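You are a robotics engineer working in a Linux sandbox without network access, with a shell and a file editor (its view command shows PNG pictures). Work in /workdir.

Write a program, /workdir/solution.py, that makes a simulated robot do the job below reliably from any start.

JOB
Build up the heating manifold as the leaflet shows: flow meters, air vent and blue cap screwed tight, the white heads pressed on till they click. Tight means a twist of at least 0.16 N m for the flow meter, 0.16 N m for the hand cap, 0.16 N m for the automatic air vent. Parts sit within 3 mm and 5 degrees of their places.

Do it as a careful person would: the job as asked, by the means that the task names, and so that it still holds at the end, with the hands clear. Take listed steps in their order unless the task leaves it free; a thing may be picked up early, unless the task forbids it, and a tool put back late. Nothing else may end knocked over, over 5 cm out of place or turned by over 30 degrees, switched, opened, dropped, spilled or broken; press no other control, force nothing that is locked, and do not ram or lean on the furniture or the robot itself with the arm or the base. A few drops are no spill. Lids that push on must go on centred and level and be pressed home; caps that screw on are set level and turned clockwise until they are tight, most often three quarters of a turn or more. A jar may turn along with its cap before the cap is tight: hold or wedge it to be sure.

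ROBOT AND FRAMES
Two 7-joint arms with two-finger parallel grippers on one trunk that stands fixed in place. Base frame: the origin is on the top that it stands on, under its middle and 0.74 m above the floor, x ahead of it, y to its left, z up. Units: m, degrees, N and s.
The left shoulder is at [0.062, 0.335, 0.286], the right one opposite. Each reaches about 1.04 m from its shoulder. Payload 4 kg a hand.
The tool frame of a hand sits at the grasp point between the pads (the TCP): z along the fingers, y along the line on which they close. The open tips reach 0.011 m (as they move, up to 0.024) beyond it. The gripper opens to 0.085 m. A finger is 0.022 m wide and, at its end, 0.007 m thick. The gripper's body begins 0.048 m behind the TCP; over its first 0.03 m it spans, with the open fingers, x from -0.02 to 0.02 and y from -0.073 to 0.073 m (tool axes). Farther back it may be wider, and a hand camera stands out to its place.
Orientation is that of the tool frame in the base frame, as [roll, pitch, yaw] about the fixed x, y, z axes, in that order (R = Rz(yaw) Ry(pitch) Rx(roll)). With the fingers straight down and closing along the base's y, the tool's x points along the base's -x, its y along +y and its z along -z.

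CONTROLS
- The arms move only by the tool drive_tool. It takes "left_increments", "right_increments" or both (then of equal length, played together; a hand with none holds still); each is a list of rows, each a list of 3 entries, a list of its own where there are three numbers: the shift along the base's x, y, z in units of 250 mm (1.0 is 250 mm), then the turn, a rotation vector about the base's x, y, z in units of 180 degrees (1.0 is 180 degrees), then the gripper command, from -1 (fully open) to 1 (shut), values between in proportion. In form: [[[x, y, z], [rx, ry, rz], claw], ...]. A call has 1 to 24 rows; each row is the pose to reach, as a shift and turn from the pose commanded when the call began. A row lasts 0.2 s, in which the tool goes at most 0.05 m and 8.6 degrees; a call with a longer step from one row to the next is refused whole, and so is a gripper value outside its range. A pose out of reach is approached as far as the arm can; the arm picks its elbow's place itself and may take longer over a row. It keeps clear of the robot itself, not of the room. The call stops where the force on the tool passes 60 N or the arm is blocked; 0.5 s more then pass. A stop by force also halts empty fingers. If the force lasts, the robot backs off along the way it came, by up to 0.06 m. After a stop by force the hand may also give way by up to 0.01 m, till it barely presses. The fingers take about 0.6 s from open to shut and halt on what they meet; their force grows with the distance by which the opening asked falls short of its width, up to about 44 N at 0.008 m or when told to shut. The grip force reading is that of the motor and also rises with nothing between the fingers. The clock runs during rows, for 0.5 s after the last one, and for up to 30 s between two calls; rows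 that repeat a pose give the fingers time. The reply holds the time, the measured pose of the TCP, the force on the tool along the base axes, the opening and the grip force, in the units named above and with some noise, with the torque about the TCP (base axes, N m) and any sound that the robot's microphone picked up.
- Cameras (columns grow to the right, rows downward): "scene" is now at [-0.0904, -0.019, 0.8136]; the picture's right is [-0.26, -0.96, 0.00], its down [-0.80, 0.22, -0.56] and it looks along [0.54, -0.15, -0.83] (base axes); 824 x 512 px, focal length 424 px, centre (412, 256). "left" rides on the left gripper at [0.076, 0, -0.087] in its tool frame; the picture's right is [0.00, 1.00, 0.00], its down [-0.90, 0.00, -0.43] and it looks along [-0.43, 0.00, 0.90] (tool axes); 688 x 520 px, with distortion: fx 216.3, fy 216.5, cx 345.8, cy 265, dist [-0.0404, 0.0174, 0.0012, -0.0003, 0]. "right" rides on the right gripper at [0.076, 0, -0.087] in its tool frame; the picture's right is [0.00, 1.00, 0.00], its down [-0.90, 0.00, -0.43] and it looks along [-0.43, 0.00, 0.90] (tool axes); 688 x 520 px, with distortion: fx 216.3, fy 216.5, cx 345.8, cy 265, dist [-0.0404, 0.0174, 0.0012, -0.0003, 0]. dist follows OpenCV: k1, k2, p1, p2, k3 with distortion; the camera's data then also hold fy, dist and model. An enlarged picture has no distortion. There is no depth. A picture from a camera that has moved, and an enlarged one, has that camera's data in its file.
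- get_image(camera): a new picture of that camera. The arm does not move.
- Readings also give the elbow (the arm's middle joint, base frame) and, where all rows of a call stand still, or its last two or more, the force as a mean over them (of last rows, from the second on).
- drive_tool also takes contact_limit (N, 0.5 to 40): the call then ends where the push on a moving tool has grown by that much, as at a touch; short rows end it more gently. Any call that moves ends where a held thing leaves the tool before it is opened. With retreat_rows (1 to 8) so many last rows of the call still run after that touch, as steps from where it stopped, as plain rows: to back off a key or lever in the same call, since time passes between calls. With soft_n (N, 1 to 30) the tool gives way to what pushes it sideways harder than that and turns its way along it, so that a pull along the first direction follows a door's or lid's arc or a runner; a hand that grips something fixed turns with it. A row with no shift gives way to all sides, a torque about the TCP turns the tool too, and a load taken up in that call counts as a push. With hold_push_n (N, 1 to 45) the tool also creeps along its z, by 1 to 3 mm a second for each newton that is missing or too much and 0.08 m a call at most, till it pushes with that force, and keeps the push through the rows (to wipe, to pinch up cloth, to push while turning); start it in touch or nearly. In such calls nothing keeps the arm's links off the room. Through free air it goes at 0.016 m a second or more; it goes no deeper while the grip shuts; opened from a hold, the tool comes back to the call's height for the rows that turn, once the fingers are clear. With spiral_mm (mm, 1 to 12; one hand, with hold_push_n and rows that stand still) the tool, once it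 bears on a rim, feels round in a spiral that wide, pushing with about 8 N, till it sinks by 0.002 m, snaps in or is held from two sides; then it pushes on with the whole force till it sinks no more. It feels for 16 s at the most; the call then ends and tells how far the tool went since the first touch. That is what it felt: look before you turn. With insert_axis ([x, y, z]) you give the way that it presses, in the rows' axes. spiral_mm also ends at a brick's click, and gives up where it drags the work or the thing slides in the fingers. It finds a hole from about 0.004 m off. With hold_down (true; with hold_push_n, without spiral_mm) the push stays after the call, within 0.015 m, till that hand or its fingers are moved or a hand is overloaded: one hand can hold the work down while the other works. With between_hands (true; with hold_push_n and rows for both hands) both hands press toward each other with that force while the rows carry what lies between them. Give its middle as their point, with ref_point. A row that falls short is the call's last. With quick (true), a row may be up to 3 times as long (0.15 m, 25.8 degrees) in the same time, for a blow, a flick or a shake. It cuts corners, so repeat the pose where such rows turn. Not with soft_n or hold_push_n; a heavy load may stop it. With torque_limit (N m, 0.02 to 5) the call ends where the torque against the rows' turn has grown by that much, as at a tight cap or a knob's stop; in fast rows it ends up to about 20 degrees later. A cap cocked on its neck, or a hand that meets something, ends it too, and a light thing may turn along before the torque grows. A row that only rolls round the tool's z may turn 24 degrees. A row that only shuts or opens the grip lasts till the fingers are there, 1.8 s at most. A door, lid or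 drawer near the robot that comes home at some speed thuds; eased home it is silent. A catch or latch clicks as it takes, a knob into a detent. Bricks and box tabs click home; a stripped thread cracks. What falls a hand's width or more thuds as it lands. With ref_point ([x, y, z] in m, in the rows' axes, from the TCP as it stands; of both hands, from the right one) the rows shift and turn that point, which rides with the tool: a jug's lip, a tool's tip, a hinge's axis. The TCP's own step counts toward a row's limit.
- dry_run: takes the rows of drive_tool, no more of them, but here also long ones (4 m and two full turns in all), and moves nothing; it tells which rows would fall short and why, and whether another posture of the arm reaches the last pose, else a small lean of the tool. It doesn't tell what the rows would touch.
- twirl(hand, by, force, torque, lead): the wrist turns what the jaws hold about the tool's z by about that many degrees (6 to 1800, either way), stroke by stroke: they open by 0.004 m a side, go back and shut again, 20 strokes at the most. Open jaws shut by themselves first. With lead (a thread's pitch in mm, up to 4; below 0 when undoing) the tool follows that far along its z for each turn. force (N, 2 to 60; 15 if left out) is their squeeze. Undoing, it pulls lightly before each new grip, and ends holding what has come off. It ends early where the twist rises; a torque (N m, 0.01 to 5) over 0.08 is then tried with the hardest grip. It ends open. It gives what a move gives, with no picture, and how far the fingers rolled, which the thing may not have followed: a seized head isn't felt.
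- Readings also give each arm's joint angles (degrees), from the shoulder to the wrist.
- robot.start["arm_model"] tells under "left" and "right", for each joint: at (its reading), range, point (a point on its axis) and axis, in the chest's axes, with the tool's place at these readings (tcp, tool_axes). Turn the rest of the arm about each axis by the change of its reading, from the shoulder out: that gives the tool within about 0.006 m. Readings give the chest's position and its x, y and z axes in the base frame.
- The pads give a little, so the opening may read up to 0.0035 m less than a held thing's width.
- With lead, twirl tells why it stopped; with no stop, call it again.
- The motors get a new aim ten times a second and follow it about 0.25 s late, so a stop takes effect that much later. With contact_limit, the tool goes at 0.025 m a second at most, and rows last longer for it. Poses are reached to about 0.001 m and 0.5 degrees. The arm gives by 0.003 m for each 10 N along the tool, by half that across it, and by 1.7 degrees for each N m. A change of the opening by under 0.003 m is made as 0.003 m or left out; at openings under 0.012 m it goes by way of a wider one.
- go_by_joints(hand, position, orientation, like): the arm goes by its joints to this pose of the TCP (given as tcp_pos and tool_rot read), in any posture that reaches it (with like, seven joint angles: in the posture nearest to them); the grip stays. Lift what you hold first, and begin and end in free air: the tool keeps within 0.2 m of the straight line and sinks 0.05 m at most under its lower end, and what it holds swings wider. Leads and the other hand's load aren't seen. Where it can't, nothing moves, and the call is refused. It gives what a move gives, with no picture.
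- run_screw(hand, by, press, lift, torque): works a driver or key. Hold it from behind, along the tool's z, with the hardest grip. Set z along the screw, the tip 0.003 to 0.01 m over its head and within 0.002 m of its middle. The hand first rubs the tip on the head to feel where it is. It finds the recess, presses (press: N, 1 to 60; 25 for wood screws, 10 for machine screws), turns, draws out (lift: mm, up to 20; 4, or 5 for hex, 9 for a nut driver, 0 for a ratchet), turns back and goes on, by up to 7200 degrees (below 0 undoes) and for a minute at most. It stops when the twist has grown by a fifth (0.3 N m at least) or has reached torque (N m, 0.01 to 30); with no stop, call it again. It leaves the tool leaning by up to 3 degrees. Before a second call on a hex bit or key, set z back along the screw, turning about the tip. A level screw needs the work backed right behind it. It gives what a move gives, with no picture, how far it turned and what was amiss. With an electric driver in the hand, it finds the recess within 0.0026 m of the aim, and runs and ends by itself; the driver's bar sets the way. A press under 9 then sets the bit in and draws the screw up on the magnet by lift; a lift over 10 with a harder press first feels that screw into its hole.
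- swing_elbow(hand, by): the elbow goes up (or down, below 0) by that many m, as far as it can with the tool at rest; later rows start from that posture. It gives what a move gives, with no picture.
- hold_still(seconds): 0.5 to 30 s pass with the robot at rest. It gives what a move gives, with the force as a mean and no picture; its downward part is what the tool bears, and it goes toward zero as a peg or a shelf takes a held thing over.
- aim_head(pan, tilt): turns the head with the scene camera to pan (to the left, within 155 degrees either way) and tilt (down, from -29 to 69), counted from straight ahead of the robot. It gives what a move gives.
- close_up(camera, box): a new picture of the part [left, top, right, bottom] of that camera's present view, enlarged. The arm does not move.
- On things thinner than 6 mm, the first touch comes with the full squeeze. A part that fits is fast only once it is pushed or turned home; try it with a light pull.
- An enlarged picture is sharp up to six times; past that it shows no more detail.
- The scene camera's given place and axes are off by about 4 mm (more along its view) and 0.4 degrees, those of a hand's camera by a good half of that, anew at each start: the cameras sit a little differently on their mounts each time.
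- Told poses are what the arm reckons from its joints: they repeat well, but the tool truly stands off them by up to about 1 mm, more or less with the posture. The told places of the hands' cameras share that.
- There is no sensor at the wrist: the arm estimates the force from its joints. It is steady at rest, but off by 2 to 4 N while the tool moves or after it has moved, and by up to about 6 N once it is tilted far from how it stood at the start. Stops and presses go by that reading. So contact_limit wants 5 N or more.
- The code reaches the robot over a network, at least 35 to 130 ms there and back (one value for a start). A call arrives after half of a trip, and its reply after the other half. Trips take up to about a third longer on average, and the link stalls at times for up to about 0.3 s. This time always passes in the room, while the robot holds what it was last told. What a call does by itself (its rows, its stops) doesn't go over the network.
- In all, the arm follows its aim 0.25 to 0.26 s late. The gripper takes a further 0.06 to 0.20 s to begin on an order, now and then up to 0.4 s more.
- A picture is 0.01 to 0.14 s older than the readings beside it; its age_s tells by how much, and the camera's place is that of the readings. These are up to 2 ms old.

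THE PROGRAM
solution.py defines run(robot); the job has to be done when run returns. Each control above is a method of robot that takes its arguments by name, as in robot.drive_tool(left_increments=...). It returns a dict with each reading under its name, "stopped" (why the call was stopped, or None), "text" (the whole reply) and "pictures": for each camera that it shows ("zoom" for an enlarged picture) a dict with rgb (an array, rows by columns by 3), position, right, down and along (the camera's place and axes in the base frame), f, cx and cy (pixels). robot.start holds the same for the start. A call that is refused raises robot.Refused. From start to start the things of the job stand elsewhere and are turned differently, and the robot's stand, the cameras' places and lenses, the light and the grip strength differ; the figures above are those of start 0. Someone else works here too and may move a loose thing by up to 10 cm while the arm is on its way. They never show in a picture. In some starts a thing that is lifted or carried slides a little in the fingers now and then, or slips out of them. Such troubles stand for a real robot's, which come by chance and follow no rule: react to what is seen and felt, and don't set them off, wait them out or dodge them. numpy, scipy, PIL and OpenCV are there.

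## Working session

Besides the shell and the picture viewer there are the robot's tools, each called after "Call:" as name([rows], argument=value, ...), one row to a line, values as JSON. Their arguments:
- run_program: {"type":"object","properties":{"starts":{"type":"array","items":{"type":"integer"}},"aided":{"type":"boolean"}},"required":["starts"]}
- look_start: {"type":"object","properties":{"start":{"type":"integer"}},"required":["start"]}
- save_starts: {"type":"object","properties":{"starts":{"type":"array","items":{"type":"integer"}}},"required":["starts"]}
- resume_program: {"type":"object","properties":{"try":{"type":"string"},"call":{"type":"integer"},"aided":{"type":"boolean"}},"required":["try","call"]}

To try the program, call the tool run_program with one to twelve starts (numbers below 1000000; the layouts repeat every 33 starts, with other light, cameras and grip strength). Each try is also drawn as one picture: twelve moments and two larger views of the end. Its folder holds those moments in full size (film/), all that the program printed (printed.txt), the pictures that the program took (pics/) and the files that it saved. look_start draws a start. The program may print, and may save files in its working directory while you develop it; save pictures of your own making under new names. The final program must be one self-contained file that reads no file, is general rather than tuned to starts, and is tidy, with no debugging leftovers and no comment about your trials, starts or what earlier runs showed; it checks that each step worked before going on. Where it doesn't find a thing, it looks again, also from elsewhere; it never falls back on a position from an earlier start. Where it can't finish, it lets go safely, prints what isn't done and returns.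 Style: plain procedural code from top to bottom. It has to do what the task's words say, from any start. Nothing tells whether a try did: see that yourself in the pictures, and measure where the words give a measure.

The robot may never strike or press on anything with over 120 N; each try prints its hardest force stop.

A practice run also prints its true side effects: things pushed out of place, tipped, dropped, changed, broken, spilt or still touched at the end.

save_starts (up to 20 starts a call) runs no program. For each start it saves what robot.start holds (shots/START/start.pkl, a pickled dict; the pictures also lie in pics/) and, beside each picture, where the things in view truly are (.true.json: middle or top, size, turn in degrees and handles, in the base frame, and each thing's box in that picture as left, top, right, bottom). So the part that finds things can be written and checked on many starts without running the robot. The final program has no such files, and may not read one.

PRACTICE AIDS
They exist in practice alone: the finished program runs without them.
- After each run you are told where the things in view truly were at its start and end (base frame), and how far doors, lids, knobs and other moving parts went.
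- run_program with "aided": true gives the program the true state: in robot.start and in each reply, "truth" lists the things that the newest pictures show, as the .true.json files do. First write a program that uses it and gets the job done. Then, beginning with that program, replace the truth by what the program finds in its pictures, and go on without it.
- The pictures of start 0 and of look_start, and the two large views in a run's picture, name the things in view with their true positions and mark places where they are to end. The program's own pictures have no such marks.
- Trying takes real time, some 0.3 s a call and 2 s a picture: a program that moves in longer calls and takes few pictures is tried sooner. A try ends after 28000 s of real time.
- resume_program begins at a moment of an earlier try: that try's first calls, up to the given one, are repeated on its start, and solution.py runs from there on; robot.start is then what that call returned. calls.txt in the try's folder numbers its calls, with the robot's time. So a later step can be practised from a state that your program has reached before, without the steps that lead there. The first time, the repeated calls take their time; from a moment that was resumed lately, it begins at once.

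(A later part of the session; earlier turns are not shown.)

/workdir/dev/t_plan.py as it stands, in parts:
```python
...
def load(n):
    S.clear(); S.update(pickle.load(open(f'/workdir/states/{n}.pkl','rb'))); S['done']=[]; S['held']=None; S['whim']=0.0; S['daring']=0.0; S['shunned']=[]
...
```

View /tmp/m.png

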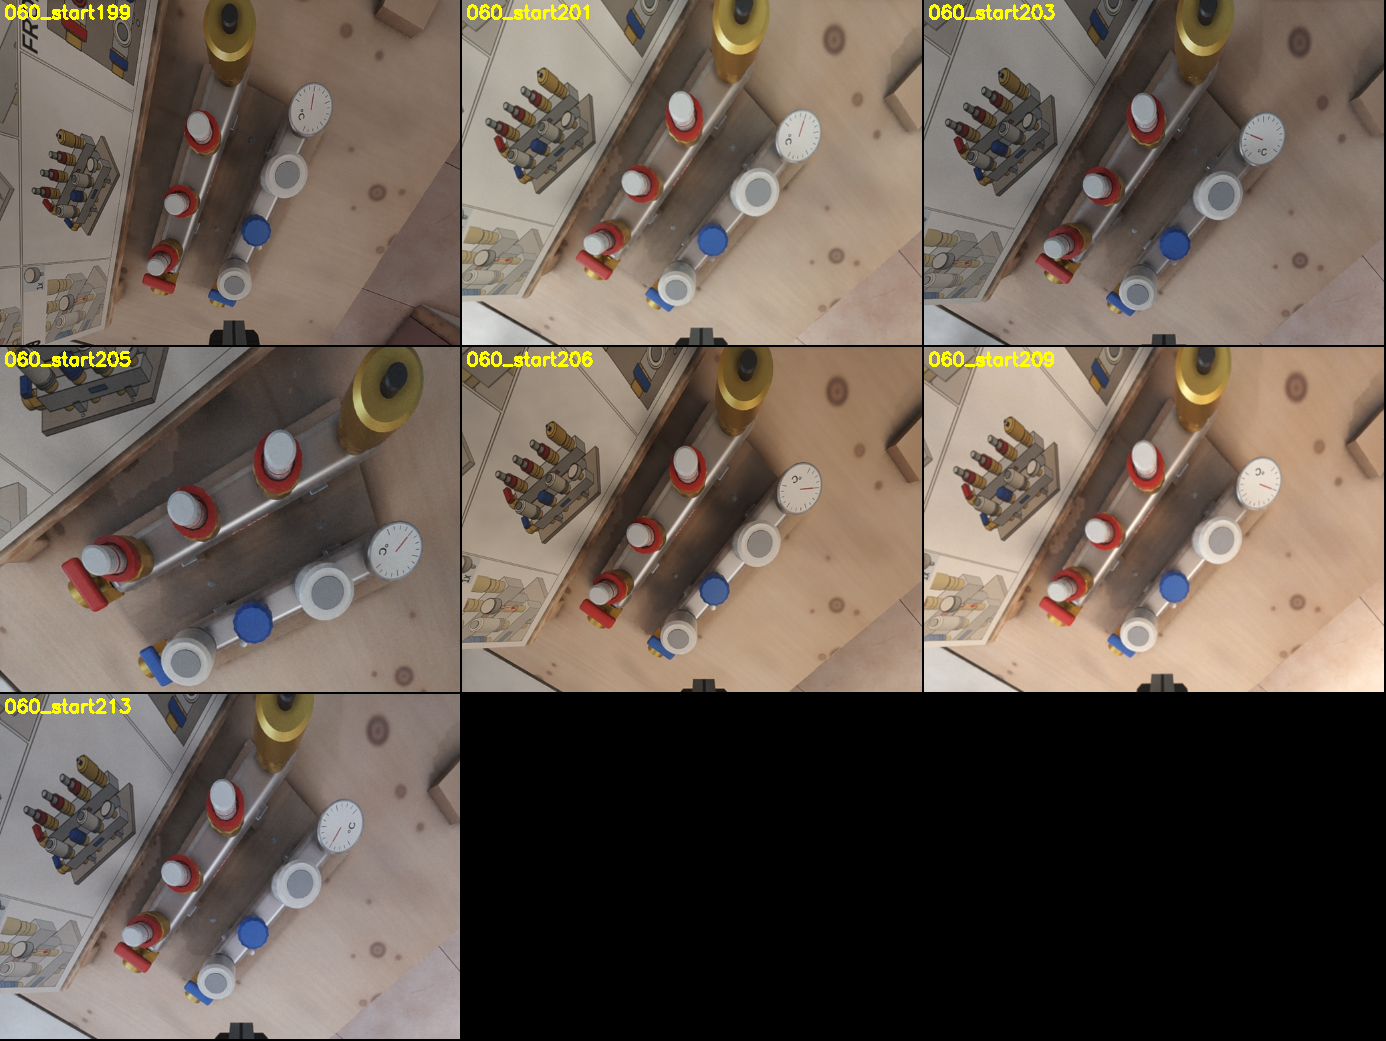

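```bash
cd /workdir; cat > solution.py <<'E'
def run(robot):
    seen = set()
    for camera in ("right", "scene"):
        for t in robot.get_image(camera=camera).get("truth", []):
            key = (t["name"], tuple(t["centre"]))
            if key not in seen:
                seen.add(key)
                print(t["name"], t["centre"], "tilt", t.get("tilt"))
E
```

```text
(no output)
```

Call:
resume_program(try="060_start205", call=637, aided=true)

```text
start 205: the program ran to its end; ended at 1557 s after 2 calls; force stops 0; side effects: none; picture: runs/061_start205/film.png
truly, at the start (base frame, m): heating manifold middle [0.508, -0.132, 0.053], turned -5.0 degrees; seat bush middle [0.439, -0.297, 0.009], turned 138.0 degrees; lock ring middle [0.302, -0.122, 0.006], turned -136.0 degrees; valve insert middle [0.696, -0.137, 0.011], turned 100.0 degrees; seat bush middle [0.696, -0.339, 0.009], turned -168.0 degrees; lock ring middle [0.371, -0.317, 0.006], turned -21.0 degrees; valve insert middle [0.483, -0.294, 0.011], turned -28.0 degrees; seat bush middle [0.421, -0.247, 0.009], turned 75.0 degrees; lock ring middle [0.378, -0.254, 0.006], turned -101.0 degrees; valve insert middle [0.785, -0.168, 0.011], turned -121.0 degrees; dial thermometer middle [0.784, -0.064, 0.016], turned -48.0 degrees; flow meter middle [0.616, -0.274, 0.013], turned 170.0 degrees; flow meter middle [0.26, -0.23, 0.013], turned -104.0 degrees; flow meter middle [0.246, -0.327, 0.013], turned -73.0 degrees; actuator head middle [0.696, -0.236, 0.024], turned -11.0 degrees; actuator head middle [0.792, -0.372, 0.019], turned -138.0 degrees
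truly, at the end (base frame, m): heating manifold middle [0.508, -0.132, 0.053], turned -4.0 degrees; seat bush middle [0.505, -0.091, 0.098], turned 142.0 degrees; lock ring middle [0.447, -0.087, 0.123], turned -138.0 degrees; valve insert middle [0.499, -0.171, 0.073], turned 100.0 degrees; seat bush middle [0.563, -0.096, 0.098], turned -170.0 degrees; lock ring middle [0.563, -0.096, 0.123], turned -17.0 degrees; valve insert middle [0.441, -0.167, 0.073], turned -23.0 degrees; seat bush middle [0.448, -0.087, 0.098], turned 77.0 degrees; lock ring middle [0.506, -0.092, 0.123], turned -99.0 degrees; valve insert middle [0.556, -0.176, 0.073], turned -81.0 degrees; dial thermometer middle [0.615, -0.18, 0.078], turned -130.0 degrees; flow meter middle [0.447, -0.087, 0.126], turned -93.0 degrees; flow meter middle [0.505, -0.092, 0.126], turned -38.0 degrees; flow meter middle [0.563, -0.096, 0.126], turned -71.0 degrees; actuator head middle [0.442, -0.167, 0.098], turned -5.0 degrees; actuator head middle [0.557, -0.176, 0.097], turned -103.0 degrees
heating manifold [0.508, -0.132, 0.053] tilt 0
seat bush [0.505, -0.091, 0.098] tilt 0
lock ring [0.447, -0.087, 0.123] tilt 0
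valve insert [0.499, -0.171, 0.073] tilt 0
seat bush [0.563, -0.096, 0.098] tilt 0
lock ring [0.563, -0.096, 0.123] tilt 0
valve insert [0.441, -0.167, 0.073] tilt 0
seat bush [0.448, -0.087, 0.098] tilt 0
lock ring [0.506, -0.092, 0.123] tilt 0
valve insert [0.556, -0.176, 0.073] tilt 0
dial thermometer [0.615, -0.18, 0.078] tilt 0
flow meter [0.447, -0.087, 0.126] tilt 0
flow meter [0.505, -0.092, 0.126] tilt 0
flow meter [0.563, -0.096, 0.126] tilt 0
actuator head [0.442, -0.167, 0.098] tilt 4
actuator head [0.557, -0.176, 0.097] tilt 0
```

```bash
cd /workdir; cp dev/solution_058.py solution.py
```

```text
(no output)
```

```bash
cd /workdir; for r in 053_start29 053_start30 054_start29 054_start31; do echo == $r; cut -c1-170 runs/$r/printed.txt | head -24; done; sed -n '/development only/,$p' runs/054_start29/solution.py | sed -n '/^exec\|^def run/,$p' | tail -45
```

```text
== 053_start29
== 053_start30
== 054_start29
== 054_start31
def run(robot):
    S['reply']=robot.start
    _run(_Robot(robot)); log('end',len(S['done']),'cpu %.0f'%_time.process_time())
def _tilt(tag,P):
    snap_points(P+0.03*Z,0.04); t=_truth('actuator head',P+0.017*Z)
    return t and (t['tilt'],t['centre'][2])
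def _run(robot):
    global _STEP
    S.update(robot=robot, held=None, width=0.0, loose=[], done=[], mount=np.zeros(6), manifold=None, whim=0.0, daring=0.0, shunned=[])
    S["lens"] = {key: robot.start["pictures"]["right"][key] for key in ("f", "cx", "cy")}
    note(robot.start); learn_arm(robot.start); park_left_arm(); straighten_arm(); get_bearings(); survey()
    _pickle.dump(_state(),open('state_00.pkl','wb'))
    kind='actuator head'; _STEP=(kind,'blue',3)
    do_step('valve insert','blue',3); _STEP=(kind,'blue',3); last=None
    for lean,off,side in [(0,1.5,0),(0,2.5,0),(6,2.5,0),(6,-2,0),(6,0,1.5),(6,0,-1.5),(6,0,0),(6,1.2,1.2),(0,1,0)]:
        try:
            measure_port('blue',3)
            if last is None: fetch(kind,port('blue',3))
            else:
                p=look_closely(last); pick_up(p,choose_grip(p,others(p)),False)
            P=port('blue',3); out=unit((P-S['arm']['point'][1])*[1,1,0])
            place,rot=upright_pose(P+SEAT[kind]*MM*Z,0); place=place+off*MM*out+side*MM*np.cross(Z,out)
            travel(place+0.029*Z,rot); straight(place-0.002*Z,rot,step=0.003,contact_limit=7)
            F0=np.array(S['reply']['right_ft_force']); p0=tool_pose()[0]
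            axis=-Z*np.cos(np.radians(lean))-out*np.sin(np.radians(lean))
            stand(8,hold_push_n=40,insert_axis=axis.tolist())
            F=np.array(S['reply']['right_ft_force']); p1,r1=tool_pose(); sn='snap' in S['reply']['text']
            a=_tilt('pushed',P); held=S['held']; let_go(0.005); b=_tilt('free',P); here=S['aim']
            j7=S['reply']['right_joint angles'][6]; r2=rot@turn(Z,-90 if j7>0 else 90); mid=np.array([*P[:2],place[2]+0.004])
            log('clear',clearance([mid],[r2],hand_spheres(0.048),others())*1e3)
            straight(mid); places,rots=line(S['aim'],mid,r2,0.01); drive(places,rots); set_opening(0); sq=_tilt('sq',P); Fs=S['reply']['right_ft_force']; set_opening(0.048); sq2=_tilt('sq',P); straight(mid,rot)
            first,lastz=feel_top(kind,'blue',3,True); c=_tilt('felt',P)
            log('TRIAL lean',lean,'off',off,side,'closing.out %.2f'%abs(rot[:,1]@out),'Fout %.1f Fz %.1f F0out %.1f'%(F@out,F[2],F0@out),'moved out %.1f'%((p1-p0)@out*1e3),'hand tilt %.1f'%angle_between(r1[:,2],-Z),'snap',sn,b,'squeezed',sq,sq2,Fs,c,'felt %.1f %.1f'%(first*1e3,lastz*1e3))
            set_opening(0.05); settle(np.array([*here[0][:2],place[2]]),rot,step=0.005); set_opening(0); S['held']=held
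            for _ in range(14):
                straight(S['aim'][0]+0.004*Z,step=0.002) 
                if tool_pose()[0][2]>place[2]+0.012: break
                S['aim']=(S['aim'][0],rot)
            withdraw(0.03*Z); check_hold()
            last=set_down(0)
        except Exception as e: log('EXC',repr(e)); empty_hand(); break
```

```bash
cd /workdir; awk '$1>=545{printf "%s:%s:%s ", $1,$2,substr($4,1,5)}' runs/060_start205/calls.txt; echo; python3 - <<'E'
import glob,os,json,numpy as np
fs=sorted(glob.glob('/workdir/runs/060_start205/pics/*_zoom.png'),key=lambda f:int(os.path.basename(f).split('_')[0]))
n=[int(l.split()[0]) for l in open('/workdir/runs/060_start205/calls.txt') if 'close_up' in l]
print(len(n),len(fs))
for c,f in list(zip(n,fs))[-22:]:
    j=json.load(open(f[:-4]+'.json')); print(c,os.path.basename(f),np.round(j['position'],3),round(j['f']),np.round(j['along'],2))
E
```

```text
545:1419.2:drive 546:1420.2:drive 547:1423.1:drive 548:1425.3:drive 549:1426.3:drive 550:1427.1:drive 551:1428.2:drive 552:1428.3:close 553:1429.3:drive 554:1430.5:drive 555:1431.5:drive 556:1434.3:drive 557:1435.4:drive 558:1436.2:drive 559:1437.0:drive 560:1438.0:drive 561:1440.9:drive 562:1443.1:drive 563:1444.1:drive 564:1444.9:drive 565:1445.8:drive 566:1445.9:close 567:1449.0:drive 568:1449.1:close 569:1452.8:drive 570:1452.9:close 571:1456.0:drive 572:1457.7:drive 573:1458.9:drive 574:1463.4:drive 575:1468.7:drive 576:1469.8:drive 577:1471.2:drive 578:1472.9:drive 579:1473.0:close 580:1475.5:drive 581:1475.6:close 582:1478.9:drive 583:1480.3:drive 584:1481.3:drive 585:1483.7:drive 586:1483.8:close 587:1487.3:drive 588:1489.5:drive 589:1490.3:drive 590:1491.7:drive 591:1493.1:drive 592:1494.4:drive 593:1495.4:drive 594:1498.3:drive 595:1500.5:drive 596:1501.5:drive 597:1502.3:drive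 598:1504.2:drive 599:1504.3:close 600:1506.1:drive 601:1506.2:close 602:1508.6:drive 603:1508.7:close 604:1510.5:drive 605:1510.7:close 606:1512.4:drive 607:1512.5:close 608:1513.4:drive 609:1514.5:drive 610:1515.5:drive 611:1518.1:drive 612:1519.3:drive 613:1520.3:drive 614:1521.1:drive 615:1522.0:drive 616:1523.0:drive 617:1525.7:drive 618:1526.9:drive 619:1529.1:drive 620:1530.2:drive 621:1531.1:drive 622:1533.1:drive 623:1533.2:close 624:1534.9:drive 625:1536.7:drive 626:1538.4:drive 627:1541.4:drive 628:1542.4:drive 629:1543.2:drive 630:1544.0:drive 631:1545.0:drive 632:1547.9:drive 633:1550.1:drive 634:1551.1:drive 635:1551.9:drive 636:1553.3:drive 637:1556.3:go_by 
111 111
492 543_zoom.png [ 0.793 -0.372  0.19 ] 442 [-0.41 -0.15 -0.9 ]
494 545_zoom.png [ 0.824 -0.345  0.187] 836 [-0.2  -0.18 -0.96]
503 554_zoom.png [ 0.648 -0.299  0.19 ] 448 [-0.4   0.15 -0.9 ]
505 556_zoom.png [ 0.749 -0.378  0.139] 857 [-0.56  0.45 -0.7 ]
514 566_zoom.png [ 0.633 -0.299  0.19 ] 432 [-0.4  -0.14 -0.9 ]
516 568_zoom.png [ 0.709 -0.29   0.19 ] 877 [-0.43 -0.05 -0.9 ]
521 573_zoom.png [ 0.632 -0.163  0.233] 257 [-0.42 -0.07 -0.9 ]
536 588_zoom.png [ 0.532 -0.133  0.355] 356 [-0.4  -0.14 -0.91]
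538 590_zoom.png [ 0.441 -0.166  0.251] 820 [-0.4  -0.14 -0.9 ]
552 604_zoom.png [ 0.559 -0.177  0.25 ] 802 [-0.41 -0.15 -0.9 ]
566 618_zoom.png [ 0.616 -0.181  0.25 ] 820 [-0.4  -0.15 -0.9 ]
568 620_zoom.png [ 0.785 -0.064  0.19 ] 454 [-0.4  -0.15 -0.9 ]
570 623_zoom.png [ 0.789 -0.054  0.198] 877 [-0.04 -0.09 -1.  ]
579 632_zoom.png [ 0.647 -0.284  0.191] 454 [-0.4   0.15 -0.9 ]
581 634_zoom.png [ 0.723 -0.276  0.185] 899 [-0.43 -0.04 -0.9 ]
586 639_zoom.png [ 0.682 -0.143  0.227] 257 [-0.37 -0.21 -0.9 ]
599 652_zoom.png [ 0.532 -0.134  0.353] 349 [-0.41 -0.15 -0.9 ]
601 654_zoom.png [ 0.441 -0.166  0.25 ] 820 [-0.4  -0.14 -0.9 ]
603 656_zoom.png [ 0.54  -0.22   0.469] 257 [-0.15 -0.4  -0.9 ]
605 658_zoom.png [ 0.532 -0.133  0.352] 482 [-0.22 -0.37 -0.9 ]
607 660_zoom.png [ 0.442 -0.168  0.251] 820 [-0.22 -0.37 -0.9 ]
623 677_zoom.png [ 0.56  -0.174  0.251] 820 [-0.21 -0.37 -0.9 ]
```

```bash
cd /workdir; grep -h 'TRIAL\|EXC' runs/053_start*/log.txt runs/054_start*/log.txt | cut -c8-230; awk '$1>=455 && $1<=552{printf "%s:%s:%s ", $1,$2,substr($4,1,5)}' runs/060_start205/calls.txt; echo; python3 - <<'E'
import glob,os,json,numpy as np
fs=sorted(glob.glob('/workdir/runs/060_start205/pics/*_zoom.png'),key=lambda f:int(os.path.basename(f).split('_')[0]))
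n=[int(l.split()[0]) for l in open('/workdir/runs/060_start205/calls.txt') if 'close_up' in l]
for i,(c,f) in list(enumerate(zip(n,fs),1))[-29:-20]:
    j=json.load(open(f[:-4]+'.json')); print(i,c,os.path.basename(f),np.round(j['position'],3),round(j['f']),np.round(j['along'],2))
E
```

```text
TRIAL lean 0 off 0 closing.out 0.32 Fout -12.5 Fz 39.4 F0out 1.4 moved out 0.2 hand tilt 0.3 snap True (2, 0.098) (2, 0.098) (1, 0.097) felt 0.2 -0.4
TRIAL lean 0 off 1 closing.out 0.32 Fout -12.3 Fz 39.0 F0out -1.0 moved out 0.4 hand tilt 0.6 snap True (4, 0.098) (4, 0.098) (2, 0.098) felt 1.4 0.2
TRIAL lean 0 off 1.7 closing.out 0.32 Fout -13.9 Fz 39.8 F0out -0.5 moved out -0.1 hand tilt 0.3 snap True (4, 0.098) (4, 0.098) (2, 0.098) felt 1.1 -0.1
TRIAL lean 0 off -1 closing.out 0.32 Fout -12.8 Fz 38.8 F0out -0.8 moved out -0.2 hand tilt 0.3 snap True (0, 0.097) (0, 0.097) (0, 0.097) felt -0.4 -0.5
TRIAL lean 6 off 0 closing.out 0.32 Fout -9.3 Fz 40.5 F0out -0.3 moved out -1.2 hand tilt 0.7 snap True (0, 0.097) (0, 0.097) (0, 0.097) felt -0.6 -0.7
TRIAL lean 6 off 1 closing.out 0.32 Fout -12.6 Fz 41.0 F0out 0.0 moved out -1.3 hand tilt 0.9 snap True (0, 0.097) (0, 0.097) (0, 0.097) felt -0.5 -0.6
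TRIAL lean 6 off 1.7 closing.out 0.32 Fout -10.3 Fz 39.6 F0out -0.8 moved out -1.4 hand tilt 0.4 snap True (1, 0.097) (1, 0.097) (0, 0.097) felt -0.3 -0.6
TRIAL lean 6 off -1 closing.out 0.31 Fout -8.8 Fz 40.2 F0out 1.3 moved out 0.2 hand tilt 1.1 snap True (0, 0.097) (0, 0.097) (0, 0.097) felt -0.6 -0.7
TRIAL lean 12 off 0 closing.out 0.31 Fout -6.2 Fz 40.7 F0out 1.5 moved out -1.2 hand tilt 1.3 snap True (0, 0.097) (0, 0.097) (0, 0.097) felt -0.5 -0.6
TRIAL lean 12 off 1 closing.out 0.31 Fout -5.2 Fz 39.3 F0out -0.6 moved out -1.6 hand tilt 1.3 snap True (0, 0.097) (0, 0.097) (0, 0.097) felt -0.5 -0.6
TRIAL lean 12 off 1.7 closing.out 0.31 Fout -4.7 Fz 38.4 F0out -0.9 moved out -1.3 hand tilt 1.2 snap True (3, 0.098) (2, 0.098) (2, 0.097) felt 0.2 -0.1
TRIAL lean 12 off -1 closing.out 0.31 Fout -1.6 Fz 39.6 F0out -0.9 moved out -0.6 hand tilt 1.3 snap True (0, 0.097) (0, 0.097) (0, 0.097) felt -0.4 -0.5
EXC Failed('the actuator head slipped out')
TRIAL lean 0 off 1.5 0 closing.out 0.32 Fout -12.4 Fz 39.0 F0out -0.6 moved out 1.5 hand tilt 0.9 snap False (9, 0.099) squeezed (5, 0.099) (4, 0.099) [3.1, -2.2, 1.1] (2, 0.097) felt 1.8 0.0
TRIAL lean 0 off 2.5 0 closing.out 0.32 Fout -10.8 Fz 40.4 F0out -0.7 moved out 2.5 hand tilt 1.0 snap False (14, 0.1) squeezed (15, 0.1) (15, 0.1) [2.0, -1.1, 1.4] (17, 0.1) felt 6.3 5.7
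TRIAL lean 6 off 2.5 0 closing.out 0.32 Fout -7.7 Fz 39.2 F0out -0.6 moved out -0.1 hand tilt 1.0 snap True (6, 0.098) squeezed (3, 0.098) (3, 0.098) [2.3, -1.4, -0.4] (2, 0.097) felt 1.2 -0.1
TRIAL lean 6 off -2 0 closing.out 0.32 Fout -7.3 Fz 40.5 F0out 0.3 moved out 0.3 hand tilt 0.9 snap True (0, 0.097) squeezed (0, 0.097) (0, 0.097) [0.1, -1.7, 2.2] (0, 0.097) felt -0.3 -0.5
TRIAL lean 6 off 0 1.5 closing.out 0.32 Fout -9.1 Fz 39.7 F0out 1.1 moved out 0.2 hand tilt 0.9 snap False (1, 0.104) squeezed (2, 0.104) (2, 0.104) [0.7, -0.4, 1.8] (2, 0.097) felt 6.4 -0.2
TRIAL lean 6 off 0 -1.5 closing.out 0.32 Fout -8.7 Fz 40.2 F0out 1.6 moved out -0.7 hand tilt 0.8 snap True (0, 0.097) squeezed (0, 0.097) (0, 0.097) [-1.4, -0.3, 0.5] (0, 0.097) felt -0.5 -0.6
TRIAL lean 6 off 0 0 closing.out 0.32 Fout -10.2 Fz 40.4 F0out -1.3 moved out -0.8 hand tilt 0.4 snap True (0, 0.097) squeezed (0, 0.097) (0, 0.097) [0.6, -1.2, 0.8] (0, 0.097) felt -0.4 -0.5
TRIAL lean 6 off 1.2 1.2 closing.out 0.32 Fout -8.2 Fz 39.6 F0out 0.3 moved out -1.4 hand tilt 0.7 snap True (0, 0.097) squeezed (0, 0.097) (0, 0.097) [0.4, -0.4, 1.5] (0, 0.097) felt -0.5 -0.6
TRIAL lean 0 off 1 0 closing.out 0.32 Fout -13.9 Fz 39.1 F0out -0.2 moved out 0.3 hand tilt 0.6 snap True (5, 0.098) squeezed (3, 0.098) (3, 0.098) [2.9, 0.1, 1.5] (2, 0.097) felt 1.0 0.1
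TRIAL lean 0 off 1.5 0 closing.out 0.15 Fout -9.5 Fz 37.9 F0out -0.1 moved out 3.2 hand tilt 1.3 snap False (10, 0.099) squeezed (6, 0.099) (6, 0.099) [3.3, -2.3, 3.4] (1, 0.097) felt 2.9 0.0
TRIAL lean 0 off 2.5 0 closing.out 0.13 Fout -8.9 Fz 39.1 F0out -0.4 moved out 2.6 hand tilt 0.9 snap False (12, 0.099) squeezed (28, 0.101) (28, 0.101) [-0.8, -1.1, 1.3] None felt -8.4 -8.4
EXC Failed('the actuator head slipped out')
455:1178.6:drive 456:1180.2:drive 457:1181.0:drive 458:1241.5:twirl 459:1267.8:twirl 460:1279.9:twirl 461:1281.1:drive 462:1282.4:drive 463:1283.4:drive 464:1286.2:drive 465:1287.2:drive 466:1290.1:drive 467:1290.2:close 468:1294.1:drive 469:1294.2:close 470:1297.3:drive 471:1297.4:close 472:1300.5:drive 473:1301.9:drive 474:1303.1:drive 475:1306.0:drive 476:1306.1:close 477:1309.3:drive 478:1311.6:drive 479:1312.4:drive 480:1314.2:drive 481:1315.4:drive 482:1316.2:drive 483:1317.6:drive 484:1318.6:drive 485:1321.3:drive 486:1323.5:drive 487:1324.5:drive 488:1325.3:drive 489:1326.5:drive 490:1326.5:close 491:1329.1:drive 492:1329.2:close 493:1331.5:drive 494:1331.6:close 495:1334.8:drive 496:1336.7:drive 497:1338.1:drive 498:1342.2:drive 499:1347.5:drive 500:1348.9:drive 501:1350.1:drive 502:1351.6:drive 503:1351.7:close 504:1353.8:drive 505:1353.9:close 506:1357.2:drive 507:1358.6:drive 508:1359.6:drive 509:1365.3:drive 510:1370.5:drive 511:1371.7:drive 512:1373.0:drive 513:1378.3:drive 514:1378.4:close 515:1380.1:drive 516:1380.2:close 517:1383.2:drive 518:1384.7:drive 519:1385.7:drive 520:1387.7:drive 521:1387.8:close 522:1390.7:drive 523:1392.9:drive 524:1393.7:drive 525:1394.5:drive 526:1396.1:drive 527:1397.3:drive 528:1398.2:drive 529:1399.5:drive 530:1400.5:drive 531:1403.3:drive 532:1405.5:drive 533:1406.5:drive 534:1407.3:drive 535:1408.8:drive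 536:1408.9:close 537:1410.7:drive 538:1410.8:close 539:1411.7:drive 540:1412.7:drive 541:1413.7:drive 542:1416.5:drive 543:1417.5:drive 544:1418.3:drive 545:1419.2:drive 546:1420.2:drive 547:1423.1:drive 548:1425.3:drive 549:1426.3:drive 550:1427.1:drive 551:1428.2:drive 552:1428.3:close 
83 443 492_zoom.png [ 0.76  -0.343  0.18 ] 877 [-0.32  0.29 -0.9 ]
84 448 497_zoom.png [ 0.574 -0.158  0.222] 257 [-0.42 -0.07 -0.9 ]
85 467 517_zoom.png [ 0.441 -0.166  0.25 ] 802 [-0.21  0.37 -0.9 ]
86 469 519_zoom.png [ 0.697 -0.235  0.19 ] 432 [-0.21  0.37 -0.9 ]
87 471 521_zoom.png [ 0.772 -0.228  0.191] 899 [-0.43 -0.05 -0.9 ]
88 476 526_zoom.png [ 0.516 -0.153  0.233] 257 [-0.42 -0.08 -0.9 ]
89 490 541_zoom.png [ 0.559 -0.176  0.249] 802 [-0.41 -0.15 -0.9 ]
90 492 543_zoom.png [ 0.793 -0.372  0.19 ] 442 [-0.41 -0.15 -0.9 ]
91 494 545_zoom.png [ 0.824 -0.345  0.187] 836 [-0.2  -0.18 -0.96]
```

```bash
cd /workdir; for r in runs/058_* runs/059_* runs/060_*; do cmp -s solution.py $r/solution.py || echo "differs: $r"; done; ls -d runs/058_* runs/059_* runs/060_* | wc -l; grep -H "slipped\|missed\|Stopped\|Passed" runs/05[89]_*/printed.txt runs/060_*/printed.txt | sed 's#runs/##; s#/printed.txt##'; echo "--- leftovers:"; grep -n -i "truth\|pickle\|open(\|debug\|trial\|imwrite\|TODO" solution.py; python3 -m py_compile solution.py && echo compiles; rm -rf __pycache__
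```

```text
19
058_start167:seat bush on red port 3: the fingers missed the seat bush
058_start171:flow meter on red port 3: the flow meter slipped out
059_start179:valve insert on blue port 2: the valve insert slipped out
059_start179:Stopped: it did not work in several tries
059_start183:thermometer on blue port 4: the fingers missed the thermometer
059_start185:actuator head on blue port 3: the actuator head slipped out
059_start187:seat bush on red port 3: the fingers missed the seat bush
060_start201:seat bush on red port 1: the fingers missed the seat bush
060_start201:valve insert on blue port 1: the valve insert slipped out
060_start203:seat bush on red port 2: the fingers missed the seat bush
060_start209:lock ring on red port 2: the fingers missed the lock ring
060_start209:air vent on red port 4: the air vent slipped out
--- leftovers:
compiles
```

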